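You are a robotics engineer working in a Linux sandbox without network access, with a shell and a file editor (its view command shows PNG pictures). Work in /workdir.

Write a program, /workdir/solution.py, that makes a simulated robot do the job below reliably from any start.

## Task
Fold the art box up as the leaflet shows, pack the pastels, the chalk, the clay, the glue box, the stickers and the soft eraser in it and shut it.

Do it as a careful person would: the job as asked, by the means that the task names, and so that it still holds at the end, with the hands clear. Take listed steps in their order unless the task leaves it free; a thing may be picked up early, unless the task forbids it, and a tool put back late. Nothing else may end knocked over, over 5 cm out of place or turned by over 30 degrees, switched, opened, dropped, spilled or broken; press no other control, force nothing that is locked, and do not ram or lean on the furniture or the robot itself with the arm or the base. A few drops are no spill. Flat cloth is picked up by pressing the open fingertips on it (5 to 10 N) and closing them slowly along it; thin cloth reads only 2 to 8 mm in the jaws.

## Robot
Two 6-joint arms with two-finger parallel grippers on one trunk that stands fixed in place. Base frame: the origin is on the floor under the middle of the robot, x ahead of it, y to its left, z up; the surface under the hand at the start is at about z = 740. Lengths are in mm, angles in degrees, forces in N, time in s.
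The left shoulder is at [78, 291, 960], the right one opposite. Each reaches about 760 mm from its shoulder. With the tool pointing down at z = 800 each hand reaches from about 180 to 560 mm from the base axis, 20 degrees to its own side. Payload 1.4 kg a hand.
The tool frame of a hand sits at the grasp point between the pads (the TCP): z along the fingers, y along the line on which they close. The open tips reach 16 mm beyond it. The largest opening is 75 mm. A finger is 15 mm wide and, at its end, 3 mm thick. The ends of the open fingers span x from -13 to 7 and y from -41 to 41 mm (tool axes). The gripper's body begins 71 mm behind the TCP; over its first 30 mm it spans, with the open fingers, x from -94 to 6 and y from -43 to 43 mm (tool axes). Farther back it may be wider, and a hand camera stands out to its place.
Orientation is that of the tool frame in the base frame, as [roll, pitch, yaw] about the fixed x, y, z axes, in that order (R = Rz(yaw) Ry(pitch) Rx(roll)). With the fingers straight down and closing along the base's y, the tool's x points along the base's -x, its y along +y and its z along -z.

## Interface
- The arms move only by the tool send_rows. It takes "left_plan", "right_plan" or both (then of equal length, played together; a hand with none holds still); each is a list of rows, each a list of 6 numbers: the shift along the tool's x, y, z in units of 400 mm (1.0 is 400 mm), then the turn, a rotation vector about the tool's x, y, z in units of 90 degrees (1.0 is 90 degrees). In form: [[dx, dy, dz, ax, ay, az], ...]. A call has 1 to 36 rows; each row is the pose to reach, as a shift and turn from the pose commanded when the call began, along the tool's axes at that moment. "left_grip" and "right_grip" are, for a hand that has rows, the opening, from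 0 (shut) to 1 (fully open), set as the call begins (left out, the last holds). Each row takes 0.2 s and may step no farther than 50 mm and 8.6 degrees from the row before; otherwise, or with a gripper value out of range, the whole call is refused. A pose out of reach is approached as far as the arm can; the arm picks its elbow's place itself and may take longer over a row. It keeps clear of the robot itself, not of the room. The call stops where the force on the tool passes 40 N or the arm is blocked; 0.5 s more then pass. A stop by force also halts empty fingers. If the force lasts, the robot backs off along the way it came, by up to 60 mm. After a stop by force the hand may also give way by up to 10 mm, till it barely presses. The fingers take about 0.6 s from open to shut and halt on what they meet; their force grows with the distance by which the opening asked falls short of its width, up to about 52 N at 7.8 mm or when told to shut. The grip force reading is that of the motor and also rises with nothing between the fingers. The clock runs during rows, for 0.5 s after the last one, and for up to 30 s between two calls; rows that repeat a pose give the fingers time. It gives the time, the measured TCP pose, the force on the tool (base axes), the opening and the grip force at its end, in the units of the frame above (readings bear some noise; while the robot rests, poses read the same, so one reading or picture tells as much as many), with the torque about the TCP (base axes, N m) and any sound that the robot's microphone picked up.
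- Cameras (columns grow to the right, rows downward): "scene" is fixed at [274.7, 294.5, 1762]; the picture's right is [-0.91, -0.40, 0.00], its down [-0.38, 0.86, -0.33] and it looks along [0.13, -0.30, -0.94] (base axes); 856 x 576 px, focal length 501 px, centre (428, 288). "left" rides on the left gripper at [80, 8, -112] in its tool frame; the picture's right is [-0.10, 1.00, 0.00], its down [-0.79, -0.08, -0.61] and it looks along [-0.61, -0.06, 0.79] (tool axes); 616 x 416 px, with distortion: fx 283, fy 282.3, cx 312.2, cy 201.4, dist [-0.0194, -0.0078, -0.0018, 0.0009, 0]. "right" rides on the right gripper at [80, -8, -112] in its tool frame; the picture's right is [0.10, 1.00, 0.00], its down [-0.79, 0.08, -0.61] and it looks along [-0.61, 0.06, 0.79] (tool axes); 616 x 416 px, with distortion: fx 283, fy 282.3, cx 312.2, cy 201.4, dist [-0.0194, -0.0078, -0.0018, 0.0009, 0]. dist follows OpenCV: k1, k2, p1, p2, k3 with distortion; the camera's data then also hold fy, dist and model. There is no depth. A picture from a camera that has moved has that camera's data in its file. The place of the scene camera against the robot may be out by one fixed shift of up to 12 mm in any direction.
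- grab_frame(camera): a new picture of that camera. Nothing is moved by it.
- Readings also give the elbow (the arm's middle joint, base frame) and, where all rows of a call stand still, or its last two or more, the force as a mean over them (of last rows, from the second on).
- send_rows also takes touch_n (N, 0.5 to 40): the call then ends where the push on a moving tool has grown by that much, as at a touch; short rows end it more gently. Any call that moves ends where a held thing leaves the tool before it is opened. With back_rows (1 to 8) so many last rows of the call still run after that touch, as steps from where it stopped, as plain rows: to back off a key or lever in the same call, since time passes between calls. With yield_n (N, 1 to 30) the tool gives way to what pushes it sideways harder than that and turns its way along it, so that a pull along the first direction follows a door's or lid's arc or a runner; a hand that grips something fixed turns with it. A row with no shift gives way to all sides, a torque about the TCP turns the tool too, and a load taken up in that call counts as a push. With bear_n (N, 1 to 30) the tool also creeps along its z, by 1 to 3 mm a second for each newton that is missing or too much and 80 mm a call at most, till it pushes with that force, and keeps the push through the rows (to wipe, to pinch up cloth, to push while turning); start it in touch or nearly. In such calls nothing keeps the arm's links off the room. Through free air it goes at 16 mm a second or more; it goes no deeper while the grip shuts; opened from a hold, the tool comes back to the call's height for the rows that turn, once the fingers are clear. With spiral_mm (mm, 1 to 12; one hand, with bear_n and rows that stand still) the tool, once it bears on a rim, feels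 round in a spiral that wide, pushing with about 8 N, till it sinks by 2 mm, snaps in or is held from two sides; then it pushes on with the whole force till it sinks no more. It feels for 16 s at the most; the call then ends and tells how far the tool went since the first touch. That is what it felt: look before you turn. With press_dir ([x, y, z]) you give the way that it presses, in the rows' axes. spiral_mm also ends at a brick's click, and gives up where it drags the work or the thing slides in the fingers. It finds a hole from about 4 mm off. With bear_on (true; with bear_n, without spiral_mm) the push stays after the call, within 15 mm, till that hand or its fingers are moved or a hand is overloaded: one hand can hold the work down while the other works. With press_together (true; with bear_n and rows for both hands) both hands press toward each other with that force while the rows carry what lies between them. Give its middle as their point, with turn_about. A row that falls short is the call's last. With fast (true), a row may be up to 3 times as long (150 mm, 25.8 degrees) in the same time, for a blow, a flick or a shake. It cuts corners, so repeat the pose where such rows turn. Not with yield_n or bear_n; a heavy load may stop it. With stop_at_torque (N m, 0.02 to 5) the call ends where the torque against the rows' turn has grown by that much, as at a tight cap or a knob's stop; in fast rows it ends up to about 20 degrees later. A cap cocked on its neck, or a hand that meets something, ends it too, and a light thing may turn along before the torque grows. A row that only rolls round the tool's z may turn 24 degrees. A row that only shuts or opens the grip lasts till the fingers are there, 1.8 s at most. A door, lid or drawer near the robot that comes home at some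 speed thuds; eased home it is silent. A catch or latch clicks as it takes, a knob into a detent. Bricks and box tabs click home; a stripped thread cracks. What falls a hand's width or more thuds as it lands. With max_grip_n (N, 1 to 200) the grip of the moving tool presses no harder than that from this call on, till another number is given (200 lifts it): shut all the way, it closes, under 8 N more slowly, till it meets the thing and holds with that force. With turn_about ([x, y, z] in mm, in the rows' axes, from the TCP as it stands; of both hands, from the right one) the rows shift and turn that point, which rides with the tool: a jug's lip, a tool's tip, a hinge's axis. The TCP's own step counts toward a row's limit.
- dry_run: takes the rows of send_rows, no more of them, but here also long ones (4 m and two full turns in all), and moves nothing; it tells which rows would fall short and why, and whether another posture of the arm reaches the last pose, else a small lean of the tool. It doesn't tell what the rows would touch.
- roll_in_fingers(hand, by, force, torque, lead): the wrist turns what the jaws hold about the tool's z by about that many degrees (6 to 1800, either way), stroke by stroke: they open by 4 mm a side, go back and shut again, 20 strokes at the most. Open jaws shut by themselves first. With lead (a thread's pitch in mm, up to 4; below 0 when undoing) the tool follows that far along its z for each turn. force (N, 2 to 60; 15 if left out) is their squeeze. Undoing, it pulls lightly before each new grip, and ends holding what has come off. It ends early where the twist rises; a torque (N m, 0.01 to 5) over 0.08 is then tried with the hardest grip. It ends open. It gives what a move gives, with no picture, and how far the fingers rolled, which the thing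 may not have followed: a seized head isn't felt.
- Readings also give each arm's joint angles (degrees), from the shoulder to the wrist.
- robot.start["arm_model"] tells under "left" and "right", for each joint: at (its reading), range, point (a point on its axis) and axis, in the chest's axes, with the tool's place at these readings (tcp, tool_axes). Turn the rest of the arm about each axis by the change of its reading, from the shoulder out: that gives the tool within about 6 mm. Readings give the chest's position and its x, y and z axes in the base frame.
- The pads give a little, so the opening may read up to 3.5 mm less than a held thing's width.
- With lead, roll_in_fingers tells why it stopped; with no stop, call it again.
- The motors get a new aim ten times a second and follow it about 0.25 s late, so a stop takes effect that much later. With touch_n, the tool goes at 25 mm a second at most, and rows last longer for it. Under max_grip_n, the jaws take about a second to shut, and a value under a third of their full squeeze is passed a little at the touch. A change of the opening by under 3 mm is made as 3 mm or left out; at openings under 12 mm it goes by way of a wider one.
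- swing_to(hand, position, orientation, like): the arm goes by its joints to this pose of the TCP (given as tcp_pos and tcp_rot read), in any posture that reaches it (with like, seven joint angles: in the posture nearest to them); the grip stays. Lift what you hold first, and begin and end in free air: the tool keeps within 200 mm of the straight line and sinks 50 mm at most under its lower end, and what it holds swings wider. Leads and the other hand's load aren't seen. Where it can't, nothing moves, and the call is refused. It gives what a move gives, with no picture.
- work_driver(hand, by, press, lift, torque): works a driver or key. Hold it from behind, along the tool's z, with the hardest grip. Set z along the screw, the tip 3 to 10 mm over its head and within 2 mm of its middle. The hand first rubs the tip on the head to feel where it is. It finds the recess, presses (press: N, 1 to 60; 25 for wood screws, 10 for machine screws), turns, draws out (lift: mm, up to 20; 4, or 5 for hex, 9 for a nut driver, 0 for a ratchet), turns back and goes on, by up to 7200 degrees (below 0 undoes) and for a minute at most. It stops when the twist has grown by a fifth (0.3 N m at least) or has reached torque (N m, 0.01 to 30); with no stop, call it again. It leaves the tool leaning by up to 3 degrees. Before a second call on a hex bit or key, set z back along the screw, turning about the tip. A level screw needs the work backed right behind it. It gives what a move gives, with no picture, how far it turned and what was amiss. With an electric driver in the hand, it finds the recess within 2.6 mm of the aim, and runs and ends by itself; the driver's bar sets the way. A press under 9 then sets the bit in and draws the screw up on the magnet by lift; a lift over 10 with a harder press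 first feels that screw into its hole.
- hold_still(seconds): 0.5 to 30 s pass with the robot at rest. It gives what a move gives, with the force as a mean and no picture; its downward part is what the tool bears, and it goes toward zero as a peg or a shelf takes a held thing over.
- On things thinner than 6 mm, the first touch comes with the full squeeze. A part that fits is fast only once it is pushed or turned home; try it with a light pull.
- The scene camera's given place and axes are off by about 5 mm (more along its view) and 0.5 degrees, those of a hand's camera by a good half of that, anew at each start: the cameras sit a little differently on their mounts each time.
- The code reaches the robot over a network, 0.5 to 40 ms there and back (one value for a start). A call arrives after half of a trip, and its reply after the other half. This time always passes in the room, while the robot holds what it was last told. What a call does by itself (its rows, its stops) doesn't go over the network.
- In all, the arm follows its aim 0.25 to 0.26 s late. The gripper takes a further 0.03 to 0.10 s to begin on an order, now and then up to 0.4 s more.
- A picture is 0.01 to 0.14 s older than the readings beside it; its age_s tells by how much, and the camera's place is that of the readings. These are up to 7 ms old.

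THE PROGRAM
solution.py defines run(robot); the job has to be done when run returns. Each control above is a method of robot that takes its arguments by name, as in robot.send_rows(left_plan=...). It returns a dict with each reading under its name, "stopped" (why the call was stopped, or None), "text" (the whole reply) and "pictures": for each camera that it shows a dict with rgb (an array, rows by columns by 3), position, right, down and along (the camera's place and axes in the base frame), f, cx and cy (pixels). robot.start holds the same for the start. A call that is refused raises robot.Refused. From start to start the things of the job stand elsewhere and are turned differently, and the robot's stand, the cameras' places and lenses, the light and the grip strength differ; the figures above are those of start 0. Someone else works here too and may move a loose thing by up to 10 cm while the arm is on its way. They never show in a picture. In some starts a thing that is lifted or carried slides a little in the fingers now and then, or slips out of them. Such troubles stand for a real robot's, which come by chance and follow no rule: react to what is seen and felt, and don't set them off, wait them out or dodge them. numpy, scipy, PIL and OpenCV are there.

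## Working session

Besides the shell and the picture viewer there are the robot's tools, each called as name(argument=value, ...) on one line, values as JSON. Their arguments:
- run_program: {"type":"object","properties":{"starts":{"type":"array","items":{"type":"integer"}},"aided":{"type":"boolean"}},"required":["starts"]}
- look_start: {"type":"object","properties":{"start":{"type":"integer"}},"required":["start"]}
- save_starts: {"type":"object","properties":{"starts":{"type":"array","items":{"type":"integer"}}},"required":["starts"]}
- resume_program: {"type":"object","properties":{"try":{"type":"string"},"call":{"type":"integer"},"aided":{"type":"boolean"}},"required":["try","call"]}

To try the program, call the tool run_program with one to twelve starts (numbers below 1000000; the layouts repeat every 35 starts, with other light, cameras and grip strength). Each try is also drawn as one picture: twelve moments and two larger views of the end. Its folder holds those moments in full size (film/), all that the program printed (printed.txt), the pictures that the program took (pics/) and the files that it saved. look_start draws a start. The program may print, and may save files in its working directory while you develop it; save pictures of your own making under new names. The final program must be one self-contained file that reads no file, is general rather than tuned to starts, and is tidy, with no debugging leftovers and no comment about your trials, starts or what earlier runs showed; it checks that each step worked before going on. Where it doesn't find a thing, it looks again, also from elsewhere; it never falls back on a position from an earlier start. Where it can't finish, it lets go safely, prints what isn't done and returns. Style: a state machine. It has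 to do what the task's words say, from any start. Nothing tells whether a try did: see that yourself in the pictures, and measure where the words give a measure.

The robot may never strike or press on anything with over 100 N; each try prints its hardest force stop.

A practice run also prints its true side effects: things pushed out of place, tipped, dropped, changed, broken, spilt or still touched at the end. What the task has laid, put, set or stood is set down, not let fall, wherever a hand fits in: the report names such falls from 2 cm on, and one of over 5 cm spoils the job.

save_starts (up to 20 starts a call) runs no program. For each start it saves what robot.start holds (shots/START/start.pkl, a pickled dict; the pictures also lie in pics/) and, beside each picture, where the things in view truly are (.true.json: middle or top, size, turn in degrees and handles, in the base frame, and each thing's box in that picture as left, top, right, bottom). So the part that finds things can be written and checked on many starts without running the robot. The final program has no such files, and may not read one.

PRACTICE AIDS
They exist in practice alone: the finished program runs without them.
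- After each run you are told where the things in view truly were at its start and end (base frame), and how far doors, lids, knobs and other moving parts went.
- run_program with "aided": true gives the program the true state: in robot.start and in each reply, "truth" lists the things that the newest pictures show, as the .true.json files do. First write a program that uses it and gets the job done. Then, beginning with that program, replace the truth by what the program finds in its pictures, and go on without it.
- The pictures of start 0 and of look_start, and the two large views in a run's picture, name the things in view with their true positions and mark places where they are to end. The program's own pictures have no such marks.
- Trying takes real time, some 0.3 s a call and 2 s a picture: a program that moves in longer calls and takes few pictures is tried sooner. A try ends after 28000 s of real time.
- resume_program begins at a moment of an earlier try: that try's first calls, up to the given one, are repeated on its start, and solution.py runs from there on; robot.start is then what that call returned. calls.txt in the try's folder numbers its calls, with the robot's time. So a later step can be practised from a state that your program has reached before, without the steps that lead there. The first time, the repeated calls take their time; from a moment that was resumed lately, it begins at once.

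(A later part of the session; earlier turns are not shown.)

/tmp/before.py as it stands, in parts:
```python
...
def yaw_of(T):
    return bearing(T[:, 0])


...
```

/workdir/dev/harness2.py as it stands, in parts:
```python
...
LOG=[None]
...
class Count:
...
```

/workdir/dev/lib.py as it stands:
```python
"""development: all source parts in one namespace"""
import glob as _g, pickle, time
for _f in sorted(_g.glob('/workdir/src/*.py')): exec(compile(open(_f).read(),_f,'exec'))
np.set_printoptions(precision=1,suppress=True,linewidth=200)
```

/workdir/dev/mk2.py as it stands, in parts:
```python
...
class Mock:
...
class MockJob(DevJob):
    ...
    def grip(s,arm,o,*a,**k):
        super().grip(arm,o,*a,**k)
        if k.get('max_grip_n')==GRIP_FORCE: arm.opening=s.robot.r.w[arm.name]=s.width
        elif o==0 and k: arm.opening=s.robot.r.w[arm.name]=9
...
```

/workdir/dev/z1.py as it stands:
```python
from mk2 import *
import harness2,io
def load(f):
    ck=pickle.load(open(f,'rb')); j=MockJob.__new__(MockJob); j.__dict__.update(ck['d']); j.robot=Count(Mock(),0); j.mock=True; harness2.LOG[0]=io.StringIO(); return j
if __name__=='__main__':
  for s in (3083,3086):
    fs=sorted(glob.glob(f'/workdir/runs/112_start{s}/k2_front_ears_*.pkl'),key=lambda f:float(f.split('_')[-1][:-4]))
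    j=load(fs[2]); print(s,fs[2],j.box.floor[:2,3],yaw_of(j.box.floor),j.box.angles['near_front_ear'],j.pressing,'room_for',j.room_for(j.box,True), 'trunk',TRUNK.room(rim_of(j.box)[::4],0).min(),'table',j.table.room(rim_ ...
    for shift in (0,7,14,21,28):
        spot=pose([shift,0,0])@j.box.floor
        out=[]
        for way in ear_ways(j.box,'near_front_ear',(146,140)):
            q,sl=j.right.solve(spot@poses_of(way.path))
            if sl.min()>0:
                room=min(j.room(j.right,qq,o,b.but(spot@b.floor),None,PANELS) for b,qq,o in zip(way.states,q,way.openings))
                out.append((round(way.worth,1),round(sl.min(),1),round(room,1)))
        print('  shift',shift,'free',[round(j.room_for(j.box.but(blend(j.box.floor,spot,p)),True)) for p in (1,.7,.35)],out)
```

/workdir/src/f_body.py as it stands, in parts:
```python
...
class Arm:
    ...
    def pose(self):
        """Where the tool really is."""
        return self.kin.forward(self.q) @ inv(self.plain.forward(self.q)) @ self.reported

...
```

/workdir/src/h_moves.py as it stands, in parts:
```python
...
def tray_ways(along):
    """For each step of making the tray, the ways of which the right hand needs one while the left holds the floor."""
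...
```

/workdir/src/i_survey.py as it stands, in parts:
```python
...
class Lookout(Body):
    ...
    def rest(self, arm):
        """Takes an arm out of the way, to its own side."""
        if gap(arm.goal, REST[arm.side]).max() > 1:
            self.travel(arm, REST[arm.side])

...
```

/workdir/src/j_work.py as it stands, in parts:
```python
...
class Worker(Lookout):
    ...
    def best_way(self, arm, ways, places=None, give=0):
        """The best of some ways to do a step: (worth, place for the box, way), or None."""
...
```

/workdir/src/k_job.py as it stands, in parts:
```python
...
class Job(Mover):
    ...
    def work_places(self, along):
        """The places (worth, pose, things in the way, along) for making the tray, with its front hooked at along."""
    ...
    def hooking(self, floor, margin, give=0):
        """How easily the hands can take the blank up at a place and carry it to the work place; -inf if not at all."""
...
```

resume_program(try="112_start3083", call=160, aided=true)

```text
start 3083: the program ran to its end; ended at 477 s after 82 calls; force stops 0; side effects: art box is still touched; picture: runs/113_start3083/film.png
truly, at the start (base frame, mm): art box middle [386.0, -65.0, 741.0], turned 33.0 degrees; pastels middle [287.0, 365.0, 748.0], turned -161.0 degrees; art box inside top [385.0, -63.0, 743.0], turned 33.0 degrees; chalk middle [549.0, 138.0, 750.0], turned 64.0 degrees; clay middle [525.0, 376.0, 749.0], turned 152.0 degrees; stickers middle [295.0, -345.0, 750.0], turned -108.0 degrees; soft eraser middle [560.0, -407.0, 748.0], turned -45.0 degrees; art box left side middle [278.0, -134.0, 741.0], turned to 0.0 degrees (shut 90.0, open 0.0); art box left front ear middle [340.0, -229.0, 741.0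], turned to -0.0 degrees (shut 90.0, open 0.0); art box left back ear middle [218.0, -40.0, 741.0], turned to 0.0 degrees (shut 90.0, open 0.0); art box front wall middle [448.0, -160.0, 741.0], turned to -0.0 degrees (shut 90.0, open 0.0); art box wall top middle [464.0, -185.0, 741.0], turned to -0.0 degrees (shut 90.0, open 0.0); art box back wall middle [325.0, 30.0, 741.0], turned to -0.0 degrees (shut 90.0, open 0.0); art box inner wall middle [480.0, -210.0, 741.0], turned to -0.0 degrees (shut 90.0, open 0.0); art box right lid wing middle [363.0, 188.0, 741.0], turned to 0.0 degrees (shut 90.0, open 0.0); art box left lid wing middle [165.0, 60.0, 741.0], turned to 0.0 degrees (shut 90.0, open 0.0)
truly, at the end (base frame, mm): art box middle [412.0, -62.0, 741.0], turned -15.0 degrees; pastels middle [287.0, 365.0, 748.0], turned -161.0 degrees; art box inside top [413.0, -61.0, 743.0], turned -15.0 degrees; chalk middle [405.0, 418.0, 750.0], turned 90.0 degrees; clay middle [525.0, 376.0, 749.0], turned 152.0 degrees; glue box middle [523.0, -315.0, 750.0], turned -30.0 degrees; stickers middle [295.0, -345.0, 750.0], turned -108.0 degrees; soft eraser middle [560.0, -407.0, 748.0], turned -45.0 degrees; art box back wall middle [442.0, 47.0, 742.0], turned to 0.3 degrees (shut 90.0, open 0.0); art box wall top middle [391.0, -143.0, 794.0], turned to 94.2 degrees (shut 90.0, open 0.0); art box inner wall middle [392.0, -139.0, 768.0], turned to 85.1 degrees (shut 90.0, open 0.0); art box front wall middle [390.0, -146.0, 768.0], turned to 89.5 degrees (shut 90.0, open 0.0); art box left front ear middle [321.0, -124.0, 768.0], turned to 89.6 degrees (shut 90.0, open 0.0); art box right front ear middle [460.0, -162.0, 768.0], turned to 89.6 degrees (shut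 90.0, open 0.0); art box left back ear middle [324.0, 71.0, 768.0], turned to -39.6 degrees (shut 90.0, open 0.0); art box right back ear middle [556.0, 9.0, 768.0], turned to -38.6 degrees (shut 90.0, open 0.0)
truly, parts that move: art box left side turns from 90 (shut) to 0 (open) degrees: 0 at the start, 0 to 161.2 on the way, 88.2 at the end; art box left front ear turns from 90 (shut) to 0 (open) degrees: -0 at the start, -78.5 to 144.8 on the way, 89.6 at the end; art box left back ear turns from 90 (shut) to 0 (open) degrees: 0 at the start, -78.4 to 0 on the way, -39.6 at the end; art box front wall turns from 90 (shut) to 0 (open) degrees: -0 at the start, -0 to 90.5 on the way, 89.5 at the end; art box wall top turns from 90 (shut) to 0 (open) degrees: -0 at the start, -0 to 97.1 on the way, 94.2 at the end; art box back wall turns from 90 (shut) to 0 (open) degrees: -0 at the start, -0.1 to 10.1 on the way, 0.3 at the end; art box inner wall turns from 90 (shut) to 0 (open) degrees: -0 at the start, -0 to 120.6 on the way, 85.1 at the end; art box right lid wing turns from 90 (shut) to 0 (open) degrees: 0 at the start, 0 to 1.4 on the way, 1.1 at the end
```

```bash
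cd /workdir/dev; cut -c1-170 ../runs/113_start3083/log.txt; (nice -n 10 python3 stress.py back_ears 0-3 > /tmp/stress1.txt 2>&1 &)
```

```text
resume /workdir/runs/112_start3083/k2_front_ears_319.60.pkl 319.6
plan -24
  grip: r tip [-127.8 -115.2   33.8] err [1.6 1.3 1.1] [ 0.4 -0.3 -0.2] F [-0.6 -0.1  0.7] w 2.1
  bent: r tip [-56.3 -85.1  36.8] err [3.2 1.9 2.3] [ 0.2 -1.1 -0.4] F [0.4 0.2 0.6] w 2.1
SNAP 0 near_front_ear 0.77 [393. -66.] -15 err [-1.3 -0.9  0.2] tilt 0 nfe=39
  evidence [[19.0, 25.0]]
== front_ears at call 169, 338 s, cpu 0.8
plan -11
  grip: r tip [ -72.7 -114.9   35.2] err [2.7 1.5 0.9] [ 0.5 -0.5  0. ] F [-0.2  0.2  0.8] w 1.9
  bent: r tip [-57.5 -73.6  36.4] err [2.8 2.1 1.5] [ 0.4 -0.4 -1.3] F [ 0.5 -0.5  0.6] w 1.9
SNAP 1 near_front_ear 0.78 [392. -65.] -15 err [-1.7 -0.2 -0. ] tilt 0 nfe=50
  evidence [[39.0, 53.0]]
== front_ears at call 181, 357 s, cpu 0.7
plan 4 (array([413., -65.]), -15)
  poked: l tip [ -1.7 279.    0.9] err [-0.9 -2.  -0.5] [-0.3  0.2 -0.3] F [-1.5  0.  10. ] w 0.0
  poked: r tip [   0.1 -114.9    1.9] err [0.5 0.3 0.5] [ 0.3 -0.1 -0.2] F [ 0.7  0.9 11.7] w 0.0
  drawn: l tip [ 20.5 285.4   0.9] err [-4.  -2.5 -0.5] [-0.1  0.6 -0.4] F [-3.8 -1.6 10.7] w 0.0
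  drawn: r tip [  20.6 -110.     1.7] err [-4.3 -1.8  0.3] [-0.5  0.4  0.5] F [-5.4 -1.4 10.7] w 0.0
SNAP 2 look 0.87 [413. -65.] -15 err [-0.3  0.7 -0.4] tilt 0 
  grip: r tip [ -70.1 -108.9   35.4] err [-0.1  1.9  0.6] [ 0.4 -0.3 -0.3] F [-0.4  0.7 -1.1] w 1.9
  bent: r tip [-78.9 -47.8  34.7] err [ 0.1 -0.2  0.3] [-0.2  0.1 -0.8] F [-0.4 -0.2  1. ] w 1.9
SNAP 3 near_front_ear 0.83 [411. -65.] -15 err [-1.3 -0.1  0.2] tilt 0 nfe=86
  evidence [[42.0, 48.0]]
== front_ears at call 211, 419 s, cpu 1.9
== raise_front at call 211, 419 s, cpu 0.0
SNAP 4 front 0.83 [411. -65.] -15 err [-1.5 -0.4 -0. ] tilt 0 front=43
  evidence [[77.0, 93.0]]
== roll_front at call 221, 440 s, cpu 0.6
== lock_front at call 230, 455 s, cpu 0.1
   >> ['heard: click, click']
  slid: r tip [ -1.4 -82.1   9.6] err [-1.4  1.1 -7.4] [-0.1 -0.3  0.2] F [-1.6 -0.2 12.1] w 9.4
  pressed: r tip [  0.4 -82.4  54. ] err [ 0.4 -1.3 -1. ] [-0.4 -0.3  0.1] F [-0.7 -0.5 25.9] w 0.0
  pressed: r tip [  0.8 -79.2  53.2] err [ 0.8 -2.1 -1.8] [-0.5 -0.2 -0.1] F [ 0.1 -0.7 26.8] w 0.0
== back_ears at call 242, 477 s, cpu 0.1
```

resume_program(try="112_start3086", call=177, aided=true)

```text
start 3086: the program ran to its end; ended at 504 s after 83 calls; force stops 0; side effects: art box is still touched; picture: runs/114_start3086/film.png
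truly, at the start (base frame, mm): art box middle [364.0, -77.0, 741.0], turned -25.0 degrees; pastels middle [409.0, 345.0, 748.0], turned 141.0 degrees; art box inside top [365.0, -75.0, 743.0], turned -25.0 degrees; chalk middle [275.0, 279.0, 750.0], turned 171.0 degrees; clay middle [665.0, 237.0, 749.0], turned -148.0 degrees; glue box middle [327.0, -342.0, 750.0], turned -31.0 degrees; stickers middle [458.0, -423.0, 750.0], turned 173.0 degrees; soft eraser middle [491.0, -295.0, 748.0], turned -179.0 degrees; art box front wall middle [316.0, -180.0, 741.0], turned to -0.0 degrees (shut 90.0, open 0.0); art box wall top middle [304.0, -207.0, 741.0], turned to -0.0 degrees (shut 90.0, open 0.0); art box inner wall middle [291.0, -233.0, 741.0], turned to -0.0 degrees (shut 90.0, open 0.0); art box right front ear middle [433.0, -233.0, 741.0], turned to -0.0 degrees (shut 90.0, open 0.0); art box left back ear middle [295.0, 79.0, 741.0], turned to 0.0 degrees (shut 90.0, open 0.0); art box left lid wing middle [352.0, 177.0, 741.0], turned to 0.0 degrees (shut 90.0, open 0.0); art box right side middle [480.0, -131.0, 741.0], turned to 0.0 degrees (shut 90.0, open 0.0); art box left front ear middle [200.0, -125.0, 741.0], turned to -0.0 degrees (shut 90.0, open 0.0)
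truly, at the end (base frame, mm): art box middle [407.0, -69.0, 741.0], turned -19.0 degrees; pastels middle [407.0, 397.0, 748.0], turned 90.0 degrees; art box inside top [408.0, -67.0, 743.0], turned -19.0 degrees; chalk middle [334.0, 517.0, 750.0], turned 180.0 degrees; clay middle [665.0, 237.0, 749.0], turned -148.0 degrees; glue box middle [327.0, -342.0, 750.0], turned -31.0 degrees; stickers middle [458.0, -423.0, 750.0], turned 173.0 degrees; soft eraser middle [546.0, -339.0, 748.0], turned -90.0 degrees; art box back wall middle [445.0, 38.0, 742.0], turned to 0.3 degrees (shut 90.0, open 0.0); art box wall top middle [380.0, -148.0, 794.0], turned to 93.8 degrees (shut 90.0, open 0.0); art box inner wall middle [381.0, -144.0, 768.0], turned to 85.4 degrees (shut 90.0, open 0.0); art box front wall middle [379.0, -151.0, 768.0], turned to 89.5 degrees (shut 90.0, open 0.0); art box right front ear middle [448.0, -172.0, 768.0], turned to 89.6 degrees (shut 90.0, open 0.0); art box left front ear middle [312.0, -123.0, 768.0], turned to 89.6 degrees (shut 90.0, open 0.0); art box left back ear middle [329.0, 71.0, 768.0], turned to -39.3 degrees (shut 90.0, open 0.0); art box right back ear middle [556.0, -8.0, 768.0], turned to -38.2 degrees (shut 90.0, open 0.0)
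truly, parts that move: art box front wall turns from 90 (shut) to 0 (open) degrees: -0 at the start, -0 to 90.5 on the way, 89.5 at the end; art box wall top turns from 90 (shut) to 0 (open) degrees: -0 at the start, -0 to 97.3 on the way, 93.8 at the end; art box inner wall turns from 90 (shut) to 0 (open) degrees: -0 at the start, -0 to 119.8 on the way, 85.4 at the end; art box right front ear turns from 90 (shut) to 0 (open) degrees: -0 at the start, -71.8 to 145.6 on the way, 89.6 at the end; art box left back ear turns from 90 (shut) to 0 (open) degrees: 0 at the start, -77.9 to 0 on the way, -39.3 at the end; art box left lid wing turns from 90 (shut) to 0 (open) degrees: 0 at the start, 0 to 0 on the way, 0 at the end; art box right side turns from 90 (shut) to 0 (open) degrees: 0 at the start, 0 to 160 on the way, 89.6 at the end; art box left front ear turns from 90 (shut) to 0 (open) degrees: -0 at the start, -77.9 to 144.8 on the way, 89.6 at the end
```

resume_program(try="112_start3084", call=122, aided=true)

```text
start 3084: the program ran to its end; ended at 671 s after 207 calls; force stops 0; side effects: art box is still touched; picture: runs/115_start3084/film.png
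truly, at the start (base frame, mm): art box middle [420.0, -366.0, 741.0], turned -38.0 degrees; pastels middle [653.0, 64.0, 748.0], turned 143.0 degrees; art box inside top [421.0, -365.0, 743.0], turned -38.0 degrees; chalk middle [702.0, -84.0, 750.0], turned 128.0 degrees; clay middle [505.0, 8.0, 749.0], turned -29.0 degrees; glue box middle [88.0, -512.0, 750.0], turned -110.0 degrees; stickers middle [216.0, -611.0, 750.0], turned -5.0 degrees; soft eraser middle [337.0, -622.0, 748.0], turned -35.0 degrees; art box inner wall middle [315.0, -503.0, 741.0], turned to -0.0 degrees (shut 90.0, open 0.0); art box wall top middle [333.0, -480.0, 741.0], turned to -0.0 degrees (shut 90.0, open 0.0); art box left front ear middle [250.0, -377.0, 741.0], turned to -0.0 degrees (shut 90.0, open 0.0); art box front wall middle [351.0, -456.0, 741.0], turned to -0.0 degrees (shut 90.0, open 0.0); art box right front ear middle [453.0, -534.0, 741.0], turned to -0.0 degrees (shut 90.0, open 0.0); art box left side middle [319.0, -288.0, 741.0], turned to 0.0 degrees (shut 90.0, open 0.0)
truly, at the end (base frame, mm): art box middle [416.0, -164.0, 742.0], turned -2.0 degrees; pastels middle [653.0, 64.0, 748.0], turned 143.0 degrees; art box inside top [416.0, -163.0, 743.0], turned -2.0 degrees; chalk middle [702.0, -84.0, 750.0], turned 128.0 degrees; glue box middle [88.0, -512.0, 750.0], turned -110.0 degrees; art box back wall middle [420.0, -51.0, 742.0], turned to 0.1 degrees (shut 90.0, open 0.0); art box wall top middle [414.0, -248.0, 794.0], turned to 92.1 degrees (shut 90.0, open 0.0); art box inner wall middle [414.0, -244.0, 768.0], turned to 87.2 degrees (shut 90.0, open 0.0); art box front wall middle [414.0, -251.0, 768.0], turned to 89.5 degrees (shut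 90.0, open 0.0); art box right front ear middle [486.0, -250.0, 768.0], turned to 89.6 degrees (shut 90.0, open 0.0); art box left back ear middle [300.0, -54.0, 768.0], turned to -37.5 degrees (shut 90.0, open 0.0); art box right back ear middle [538.0, -61.0, 768.0], turned to -35.7 degrees (shut 90.0, open 0.0); art box left side middle [315.0, -161.0, 768.0], turned to 89.4 degrees (shut 90.0, open 0.0); art box right side middle [518.0, -167.0, 768.0], turned to 89.9 degrees (shut 90.0, open 0.0); art box lid middle [423.0, 57.0, 742.0], turned to -0.1 degrees (shut 90.0, open 0.0); art box right lid wing middle [541.0, 57.0, 742.0], turned to 1.3 degrees (shut 90.0, open 0.0)
truly, parts that move: art box inner wall turns from 90 (shut) to 0 (open) degrees: -0 at the start, -0 to 120.2 on the way, 87.2 at the end; art box wall top turns from 90 (shut) to 0 (open) degrees: -0 at the start, -0 to 97.3 on the way, 92.1 at the end; art box left front ear turns from 90 (shut) to 0 (open) degrees: -0 at the start, -77.2 to 145.2 on the way, 89.6 at the end; art box front wall turns from 90 (shut) to 0 (open) degrees: -0 at the start, -0 to 90.5 on the way, 89.5 at the end; art box right front ear turns from 90 (shut) to 0 (open) degrees: -0 at the start, -43.1 to 145.2 on the way, 89.6 at the end; art box left side turns from 90 (shut) to 0 (open) degrees: 0 at the start, 0 to 160.9 on the way, 89.4 at the end; art box left lid wing turns from 90 (shut) to 0 (open) degrees: 0 at the start, 0 to 0 on the way, 0 at the end; art box left back ear turns from 90 (shut) to 0 (open) degrees: 0 at the start, -77.1 to 0 on the way, -37.5 at the end
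```

```bash
cd /workdir/dev; grep -v "poked\|drawn\|evidence" ../runs/114_start3086/log.txt | cut -c1-150; echo; grep -v "poked\|drawn\|evidence" ../runs/115_start3084/log.txt | cut -c1-170; echo; wc -l /tmp/stress1.txt; grep -v ") ok" /tmp/stress1.txt | cut -c1-600; awk '{print $5,$7}' /tmp/stress1.txt | sort | uniq -c
```

```text
resume /workdir/runs/112_start3086/k2_front_ears_345.30.pkl 345.3
plan -21
  grip: r tip [-121.8 -120.5   34. ] err [0.2 0.7 0.8] [ 0.3  0.2 -0.6] F [0.5 0.1 0. ] w 2.2
  bent: r tip [-57.2 -85.8  34.7] err [1.9 1.1 0.8] [ 0.1 -0.4 -0.4] F [0.3 1.1 0.6] w 2.2
SNAP 0 near_front_ear 0.82 [395. -68.] -20 err [-1.   0.  -0.1] tilt 0 nfe=42
== front_ears at call 186, 363 s, cpu 0.7
plan -11
  grip: r tip [ -71.4 -114.5   34.4] err [1.9 0.9 0.8] [ 0.1 -0.3  0.1] F [0.8 0.5 0.8] w 2.2
  bent: r tip [-58.  -74.2  35.4] err [1.5 1.6 1.6] [ 0.3 -0.  -1.3] F [-0.4 -0.5  0.4] w 2.2
SNAP 1 near_front_ear 0.80 [394. -67.] -20 err [-1.5  0.3 -0.2] tilt 0 nfe=53/49
== front_ears at call 198, 384 s, cpu 0.7
plan 5 (array([408., -67.]), -20)
SNAP 2 look 0.85 [407. -68.] -20 err [-0.4  0.7 -0.3] tilt 0 
  grip: r tip [ -68.  -107.6   34.8] err [-0.2  1.7  1. ] [ 0.5 -0.1  0. ] F [ 1.3  0.3 -0.8] w 2.2
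  bent: r tip [-78.1 -48.5  34.6] err [-0.2 -1.   0.9] [ 0.  -0.  -0.9] F [0.  1.6 0.8] w 2.2
SNAP 3 near_front_ear 0.81 [406. -69.] -20 err [-1.5  0.1 -0.2] tilt 0 nfe=86
== front_ears at call 229, 447 s, cpu 1.9
== raise_front at call 229, 447 s, cpu 0.0
SNAP 4 front 0.80 [407. -68.] -20 err [-0.8  0.7 -0.1] tilt 0 front=42
== roll_front at call 239, 467 s, cpu 0.6
== lock_front at call 248, 482 s, cpu 0.1
   >> ['heard: click, click']
  slid: r tip [  0.6 -82.9  10.9] err [ 0.6  0.3 -6.1] [-0.1 -0.4  0. ] F [0.4 0.5 8.7] w 9.4
  pressed: r tip [  0.3 -84.4  53.2] err [ 0.3 -2.5 -1.8] [-0.6 -0.   0. ] F [-0.6 -0.7 26.4] w 0.0
  pressed: r tip [  0.5 -79.7  52.3] err [ 0.5 -1.9 -2.7] [-0.3 -0.2  0. ] F [-0.3  0.  23.7] w 0.0
== back_ears at call 260, 504 s, cpu 0.1

resume /workdir/runs/112_start3084/k2_drag_blank_240.20.pkl 240.2
SNAP 0 look 0.96 [ 379. -160.] 0 err [-0.2  0.1 -0. ] tilt 0 
== hook_side at call 124, 245 s, cpu 0.8
plan -5
  CLOSE left 2 [-143.8   25.    11.9]
  CLOSE left 3 [-135.8   25.     1.9]
  CLOSE left -4 [-87.8  21.4 105.7]
  CLOSE left -8 [-112.4   18.2   92.5]
  side: l tip [-104.2   14.7  100. ] err [ 8.2 -3.4  7.6] [-0.6 -1.7 -0.2] F [ 2.1 -0.6  0.1] w 2.0
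== carry_blank at call 140, 286 s, cpu 1.3
  landed: l tip [-98.    8.1  30.6] err [ 6.6 -4.2  9.3] [-0.7 -1.9  0.1] F [0.5 1.3 3.2] w 2.0
SNAP 1 near far 0.85 [ 379. -164.] 0 err [ 1.8  0.4 -0.3] tilt 0 far=16/19 near=56
== raise_sides at call 149, 302 s, cpu 0.7
SNAP 2 far far_front_ear 0.81 [ 371. -165.] -4 err [0.9 0.7 0. ] tilt 0 far=88 ffe=-34
== raise_sides at call 161, 341 s, cpu 1.0
SNAP 3 near near_front_ear 0.77 [ 371. -164.] -4 err [-0.3  0.8 -0.1] tilt 0 near=84 nfe=-38
== raise_sides at call 169, 359 s, cpu 0.7
== front_ears at call 169, 359 s, cpu 0.0
plan 10
  grip: r tip [ 122.  -121.7   33.4] err [1.5 0.8 0.8] [ 0.3 -0.4  0.4] F [ 0.  -0.2 -0.1] w 2.0
  bent: r tip [ 80.6 -48.4  34.5] err [ 1.7 -0.9  0. ] [-0.4 -0.6  0.5] F [-0.4 -0.9  0.4] w 2.0
SNAP 4 far_front_ear 0.78 [ 370. -164.] -4 err [-0.9  1.4 -0.2] tilt 0 ffe=86
== front_ears at call 182, 385 s, cpu 0.7
plan -35 (array([ 391., -164.]), -4)
SNAP 5 look 0.83 [ 394. -165.] -4 err [ 0.3  0.7 -0.3] tilt 0 
plan -24 (array([ 422., -165.]), -4)
SNAP 6 look 0.84 [ 427. -166.] -4 err [ 0.4  0.5 -0.3] tilt 0 
  CLOSE right -2 [-131.1 -117.4   30.3]
   >> ['right hand out of reach, approached as far as the arm can: row 2 (row 2: joint 6 at its end (1 is at the shoulder); short by 13.0 mm and 0.0 degrees)']
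PRINT front_ears: a move fell short
== recover at call 225, 469 s, cpu 3.9
  CLOSE right 0 [-133.6 -121.8   42. ]
  CLOSE right 2 [-138.2 -126.7  100.1]
   >> ["right hand out of reach, approached as far as the arm can: row 2 (row 2: the arm would meet the robot's body; short by 12.0 mm and 0.0 degrees)"]
SNAP 7 far_front_ear near_front_ear 0.87 [ 425. -166.] -4 err [-0.2  0.3 -0.1] tilt 0 ffe=88/85 nfe=1/-38
SNAP 8 far_front_ear near_front_ear 0.85 [ 425. -166.] -4 err [-0.2  0.4 -0.2] tilt 0 ffe=86 nfe=-37
== front_ears at call 236, 490 s, cpu 1.6
SNAP 9 look 0.83 [ 382. -162.] -2 err [ 0.1  0.6 -0.3] tilt 0 
plan -26 (array([ 410., -162.]), -2)
SNAP 10 look 0.83 [ 416. -162.] -2 err [ 0.3  0.4 -0.2] tilt 0 
  CLOSE right 2 [-130.8 -117.7   30.3]
  grip: r tip [-123.4 -123.1   29.6] err [ 0.9 -1.5 -1.6] [-0.2 -0.2 -0.5] F [ 0.4 -0.4 -0.5] w 2.0
  bent: r tip [-61.4 -75.1  35.7] err [ 1.5  0.7 -1.9] [ 0.2 -0.7 -1.1] F [-1.7  0.5 -1.9] w 2.0
SNAP 11 near_front_ear 0.70 [ 415. -162.] -2 err [ 0.5  0.2 -0.4] tilt 0 nfe=47
== front_ears at call 285, 588 s, cpu 3.4
plan 11
  grip: r tip [ -72.7 -112.6   37.3] err [1.7 0.  0.4] [ 0.1 -0.4 -0.1] F [ 1.2  1.7 -0. ] w 2.0
  bent: r tip [-80.  -47.3  36.5] err [1.6 0.3 0.4] [ 0.3 -0.1 -0.6] F [0.3 0.3 0.7] w 2.0
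SNAP 12 near_front_ear 0.74 [ 415. -163.] -2 err [ 0.6 -0.1 -0.4] tilt 0 nfe=86
== front_ears at call 298, 614 s, cpu 0.8
== raise_front at call 298, 614 s, cpu 0.0
SNAP 13 front 0.72 [ 415. -162.] -2 err [ 0.6  0.4 -0.3] tilt 0 front=44
== roll_front at call 308, 636 s, cpu 1.0
== lock_front at call 317, 650 s, cpu 0.1
   >> ['heard: click, click']
  slid: r tip [ -3.  -84.6  12.8] err [-3.  -1.4 -4.2] [-0.2  0.3  0.1] F [-0.8 -0.  10.7] w 9.4
  pressed: r tip [  0.7 -83.9  52.5] err [ 0.7 -0.3 -2.5] [-0.3 -0.4  0. ] F [ 0.3  0.7 25. ] w 0.0
  pressed: r tip [ -0.4 -80.7  52.1] err [-0.4 -1.1 -2.9] [-0.2 -0.1 -0.1] F [ 0.8  0.8 23.8] w 0.0
== back_ears at call 329, 671 s, cpu 0.1

105 /tmp/stress1.txt
7/1 (5s) FAIL plan_work: there is no room to fold the box drags 0 ears 0 [plan_work]
7/2 (4s) FAIL plan_work: there is no room to fold the box drags 0 ears 0 [plan_work]
      2 1 4
     74 2 4
      1 2 5
     21 3 4
      4 4 4
      1 5 4
      2 there no
```

```bash
cd /workdir/dev && ls ../runs/*/k2_plan_work* | cut -d/ -f3 | tr '\n' ' '; cat > z3.py <<'E'
from z1 import *
import multiprocessing
def one(f):
    try:
        d=pickle.load(open(f,'rb')); d=d.get('d',d); j=MockJob.__new__(MockJob); j.__dict__.update(d); j.robot=Count(Mock(),0); j.mock=True; harness2.LOG[0]=io.StringIO(); j.visits=Counter()
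        if j.table.clearance.shape!=GRID.shape[:2]: j.table.clearance=np.pad(j.table.clearance,((GRID.shape[0]-len(j.table.clearance),0),(0,0)),'edge')
        for arm in (j.left,j.right): j.rest(arm); j.grip(arm,OPEN)
        t=time.process_time()
        places=sorted((o for along in FRONT_HOOKS for o in j.work_places(along)),key=lambda o:-o[0]); out={}
        for k,(w,j.place,crowded,j.along) in enumerate(places[:150]):
            c=copy.copy(j); c.blocks={n:b for n,b in j.blocks.items() if n not in crowded}
            def ok(dx,give):
                c.box=j.box.but(pose([dx,0,0])@j.place); return all(c.best_way(j.right,ways,give=give) for ways in tray_ways(j.along)[::-1])
            def hook(give):
                c.box=j.box.but(j.place); return any(c.hooking(pose(sh*j.table.pose[:3,0])@j.place@pose([0,0,0],Rz(tu)),23,give)>-np.inf for sh,tu in itertools.product(range(-36,49,12),(0,5,10)))
            if not ok(0,0) or not hook(0): continue
            tag=f'#{k} w{w:.1f} {j.place[:2,3].astype(int).tolist()} {round(yaw_of(j.place))} n{len(crowded)}'
            out.setdefault('now',tag)
            if ok(-8,0) and hook(-2): out['robust']=tag; break
        return f"{f.split('/')[3] if 'runs' in f else f} {len(places)} {time.process_time()-t:.0f}s "+('SAME '+out['now'] if out and out.get('now')==out.get('robust') else str(out))
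    except Exception as e: return f'{f} ERR {e!r}'
fs=sorted(glob.glob('/workdir/runs/*/k2_plan_work*')); last={}
for f in fs: last.setdefault(int(f.split('start')[1].split('/')[0])%35,[]).append(f)
fs=[f for n in sorted(last) for f in last[n][-2:]]+['/tmp/bad_7_1.pkl','/tmp/bad_7_2.pkl']
with multiprocessing.Pool(2) as p:
    for f,r in zip(fs,p.imap(one,fs)): print(int(f.split('start')[1].split('/')[0])%35 if 'start' in f else '',r,flush=True)
E
timeout 570 python3 z3.py
```

```text
063_start10 063_start11 063_start12 063_start15 063_start16 063_start24 063_start28 063_start4 063_start5 063_start6 063_start7 063_start8 069_start0 069_start12 069_start13 069_start14 069_start15 069_start17 069_start2 069_start3 069_start4 069_start6 069_start7 069_start7 069_start8 070_start4 070_start4 070_start4 070_start4 070_start4 070_start4 070_start7 070_start7 073_start4 073_start4 073_start4 073_start4 073_start4 073_start4 073_start7 075_start2104 075_start2107 075_start2118 075_start2120 075_start2122 075_start2125 075_start2126 075_start2129 075_start2130 075_start2131 075_start2132 075_start2133 078_start2206 078_start2209 078_start2210 078_start2212 078_start2214 078_start2215 078_start2216 078_start2221 078_start2224 078_start2226 078_start2226 078_start2244 078_start2247 081_start2310 081_start2312 081_start2313 081_start2316 081_start2318 081_start2322 081_start2323 081_start2324 081_start2325 081_start2334 081_start2338 081_start2344 087_start2418 087_start2428 087_start2432 087_start2433 087_start2435 087_start2437 087_start2438 087_start2442 087_start2443 087_start2444 087_start2445 087_start2448 096_start3018 105_start3504 105_start3507 105_start3508 112_start3083 112_start3084 112_start3086 0 069_start0 433 2s SAME #0 w3.5 [415, -50] -15 n1
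0 081_start2310 433 2s SAME #0 w3.6 [415, -50] -15 n1
1 078_start2206 830 4s SAME #2 w12.0 [415, -50] -20 n0
2 069_start2 713 2s SAME #0 w7.7 [415, -82] -20 n1
2 081_start2312 707 2s SAME #0 w7.7 [415, -82] -20 n1
3 087_start2418 510 34s {'now': '#0 w6.9 [400, -50] -15 n1', 'robust': '#105 w-2.8 [400, -98] -10 n2'}
3 112_start3083 483 24s {'now': '#0 w6.2 [400, -66] -15 n1', 'robust': '#94 w-3.0 [400, -98] -10 n2'}
4 105_start3504 30 11s {'now': '#11 w-18.3 [400, -130] -15 n2'}
4 112_start3084 57 22s {'now': '#15 w-17.8 [385, -162] 0 n2', 'robust': '#34 w-22.0 [400, -130] -10 n3'}
5 063_start5 882 3s SAME #1 w8.3 [415, -66] -20 n1
5 078_start2210 879 3s SAME #1 w8.3 [415, -66] -20 n1
6 081_start2316 666 10s {'now': '#1 w9.1 [400, -66] -20 n0', 'robust': '#11 w5.3 [415, -98] -15 n1'}
6 112_start3086 678 10s {'now': '#1 w9.0 [400, -66] -20 n0', 'robust': '#11 w5.3 [415, -98] -15 n1'}
7 078_start2247 27 4s {'now': '#2 w-11.9 [400, -130] -15 n1'}
7 105_start3507 27 4s {'now': '#2 w-12.2 [400, -130] -15 n1'}
8 096_start3018 444 34s {'now': '#0 w7.0 [400, -50] -20 n1', 'robust': '#118 w-2.2 [415, -98] -20 n2'}
8 105_start3508 459 33s {'now': '#0 w7.0 [400, -50] -20 n1', 'robust': '#110 w-1.7 [415, -82] -20 n2'}
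9 078_start2214 483 2s SAME #0 w5.7 [415, -66] -20 n1
10 063_start10 796 3s SAME #1 w3.7 [415, -82] -20 n2
10 078_start2215 796 3s SAME #1 w3.7 [415, -82] -20 n2
11 063_start11 810 3s SAME #0 w11.1 [430, -66] -20 n0
11 078_start2216 810 3s SAME #0 w11.0 [430, -66] -20 n0
12 069_start12 596 9s {'now': '#5 w7.7 [400, -50] -15 n1', 'robust': '#7 w7.6 [415, -50] -20 n1'}
12 081_start2322 588 9s {'now': '#5 w7.7 [400, -50] -15 n1', 'robust': '#7 w7.6 [415, -50] -20 n1'}
13 081_start2323 506 7s {'now': '#0 w6.6 [400, -98] -15 n0', 'robust': '#2 w6.4 [415, -66] -20 n1'}
13 087_start2428 574 5s SAME #0 w4.1 [400, -114] -10 n0
14 069_start14 583 5s SAME #0 w9.9 [400, -50] -10 n0
14 081_start2324 580 5s SAME #1 w10.2 [400, -50] -10 n0
15 069_start15 462 24s {'now': '#1 w2.7 [400, -34] -15 n2', 'robust': '#23 w0.6 [415, -66] -15 n2'}
15 081_start2325 462 34s {'now': '#1 w2.6 [400, -34] -15 n2', 'robust': '#32 w0.4 [415, -66] -15 n2'}
16 063_start16 471 58s {'now': '#2 w2.7 [400, -82] -20 n2', 'robust': '#71 w-1.3 [415, -2] -25 n2'}
16 078_start2221 463 56s {'now': '#1 w2.7 [400, -82] -20 n2', 'robust': '#60 w-1.1 [415, -2] -25 n2'}
17 069_start17 964 4s {'now': '#0 w9.0 [400, -66] -15 n0', 'robust': '#1 w8.3 [415, -34] -20 n1'}
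17 087_start2432 973 3s {'now': '#0 w9.0 [400, -66] -15 n0', 'robust': '#1 w8.3 [415, -34] -20 n1'}
18 075_start2118 607 8s {'now': '#1 w9.2 [400, -2] -20 n0', 'robust': '#5 w8.2 [415, -34] -20 n1'}
18 087_start2433 606 8s {'now': '#1 w9.5 [400, -2] -20 n0', 'robust': '#4 w8.3 [415, -34] -20 n1'}
19 078_start2224 379 2s SAME #0 w2.5 [415, -98] -15 n1
20 075_start2120 993 13s {'now': '#1 w6.8 [400, -130] -15 n0', 'robust': '#10 w5.7 [430, -66] -25 n1'}
20 087_start2435 981 15s {'now': '#1 w7.0 [400, -130] -15 n0', 'robust': '#10 w5.8 [430, -66] -25 n1'}
21 078_start2226 766 3s SAME #1 w6.6 [415, -50] -20 n1
21 078_start2226 766 3s SAME #1 w6.6 [415, -50] -20 n1
22 075_start2122 861 4s {'now': '#2 w5.1 [400, -82] -15 n1', 'robust': '#3 w4.7 [415, -50] -20 n2'}
22 087_start2437 841 5s {'now': '#1 w5.4 [400, -82] -15 n1', 'robust': '#4 w4.7 [415, -50] -20 n2'}
23 087_start2438 686 3s SAME #1 w7.7 [415, -82] -20 n1
24 063_start24 73 2s SAME #0 w-5.2 [415, -50] -20 n2
24 081_start2334 71 2s SAME #0 w-4.9 [415, -50] -20 n2
25 075_start2125 522 34s {'now': '#1 w6.1 [400, -98] -15 n1', 'robust': '#21 w3.3 [415, -114] -15 n1'}
26 075_start2126 462 2s SAME #0 w9.7 [400, -82] -10 n0
27 087_start2442 822 3s SAME #0 w8.3 [415, -66] -20 n1
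28 081_start2338 591 2s SAME #0 w3.6 [415, -82] -15 n1
28 087_start2443 585 2s SAME #0 w3.8 [415, -82] -15 n1
29 075_start2129 574 5s SAME #0 w8.2 [400, -66] -10 n0
29 087_start2444 564 5s SAME #0 w8.1 [400, -66] -10 n0
30 075_start2130 664 2s SAME #0 w8.7 [415, -50] -20 n1
30 087_start2445 664 2s SAME #0 w8.7 [415, -50] -20 n1
31 075_start2131 528 3s SAME #0 w6.6 [415, -50] -20 n1
32 075_start2132 849 11s {'now': '#1 w4.6 [400, -34] -15 n1', 'robust': '#9 w3.4 [415, -34] -20 n2'}
33 075_start2133 831 10s {'now': '#4 w4.5 [400, -98] -15 n1', 'robust': '#11 w3.1 [400, -98] -10 n1'}
33 087_start2448 842 10s {'now': '#6 w4.4 [400, -98] -15 n1', 'robust': '#12 w3.5 [400, -82] -10 n1'}
34 081_start2344 85 2s SAME #0 w-1.4 [415, -34] -20 n1
 /tmp/bad_7_1.pkl 12 6s {}
 /tmp/bad_7_2.pkl 12 5s {}
```

```bash
cd /workdir; ls; ls dev src bak | head -150; wc -l src/*.py; head -20 solution.py
```

```text
__pycache__
bak
dev
pics
runs
shots
solution.py
src
start0
bak:
01_0050.tgz
01_0127.tgz
01_0325.tgz
01_0755.tgz
01_0936.tgz
01_0939.tgz
01_1118.tgz
01_1417.tgz
01_1439.tgz
01_1535.tgz
01_1846.tgz
01_1850.tgz
01_1939.tgz
01_1949.tgz
01_2016.tgz
01_2117.tgz
01_2304.tgz
01_2309.tgz
02_0003.tgz
02_0231.tgz
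02_0309.tgz
02_0427.tgz
02_0608.tgz
02_0753.tgz
02_2124.tgz
02_2327.tgz
03_0246.tgz
solution_074.py
solution_081.py
solution_088.py
solution_095.py
solution_106.py
solution_109.py
solution_111.py

dev:
__pycache__
all.py
base.py
brief.py
build.py
c1.py
cast.py
ck.py
coll.py
core.py
e1.py
e10.py
e11.py
e12.py
e13.py
e14.py
e15.py
e16.py
e17.py
e18.py
e19.py
e2.py
e20.py
e21.py
e22.py
e3.py
e4.py
e5.py
e6.py
e7.py
e8.py
e9.py
ed.py
fake.py
g.sh
geo.py
harness.py
harness2.py
job.py
l.sh
leaf.py
leaf2.py
lib.py
log.txt
map.py
mk.py
mk2.py
mock.py
mont.py
mot.py
ov.py
p1.py
p_.py
plan.py
q1.py
q10.py
q11.py
q12.py
q13.py
q14.py
q15.py
q16.py
q17.py
q18.py
q19.py
q2.py
q20.py
q21.py
q22.py
q23.py
q24.py
q3.py
q30.py
q31.py
q32.py
q33.py
q34.py
q35.py
q36.py
q37.py
q4.py
q40.py
q41.py
q42.py
q43.py
q44.py
q45.py
q46.py
q47.py
q5.py
q6.py
q7.py
q8.py
q9.py
rec.py
rv.py
save.sh
shots.py
show.py
stress.py
sv.py
sv2.py
t.sh
t1.py
t10.py
t11.py
t12.py
t13.py
t14.py
t15.py
t16.py
t2.py
t3.py
   147 src/a_math.py
   133 src/b_arm.py
    96 src/c_box.py
   141 src/d_view.py
   245 src/e_track.py
   241 src/e_where.py
   257 src/f_body.py
   337 src/h_moves.py
   251 src/i_survey.py
   524 src/j_work.py
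   566 src/k_job.py
  2938 total
import sys; sys.path.insert(0,'/workdir/dev')
from harness2 import *
def run(robot): launch(robot,'back_ears')
```

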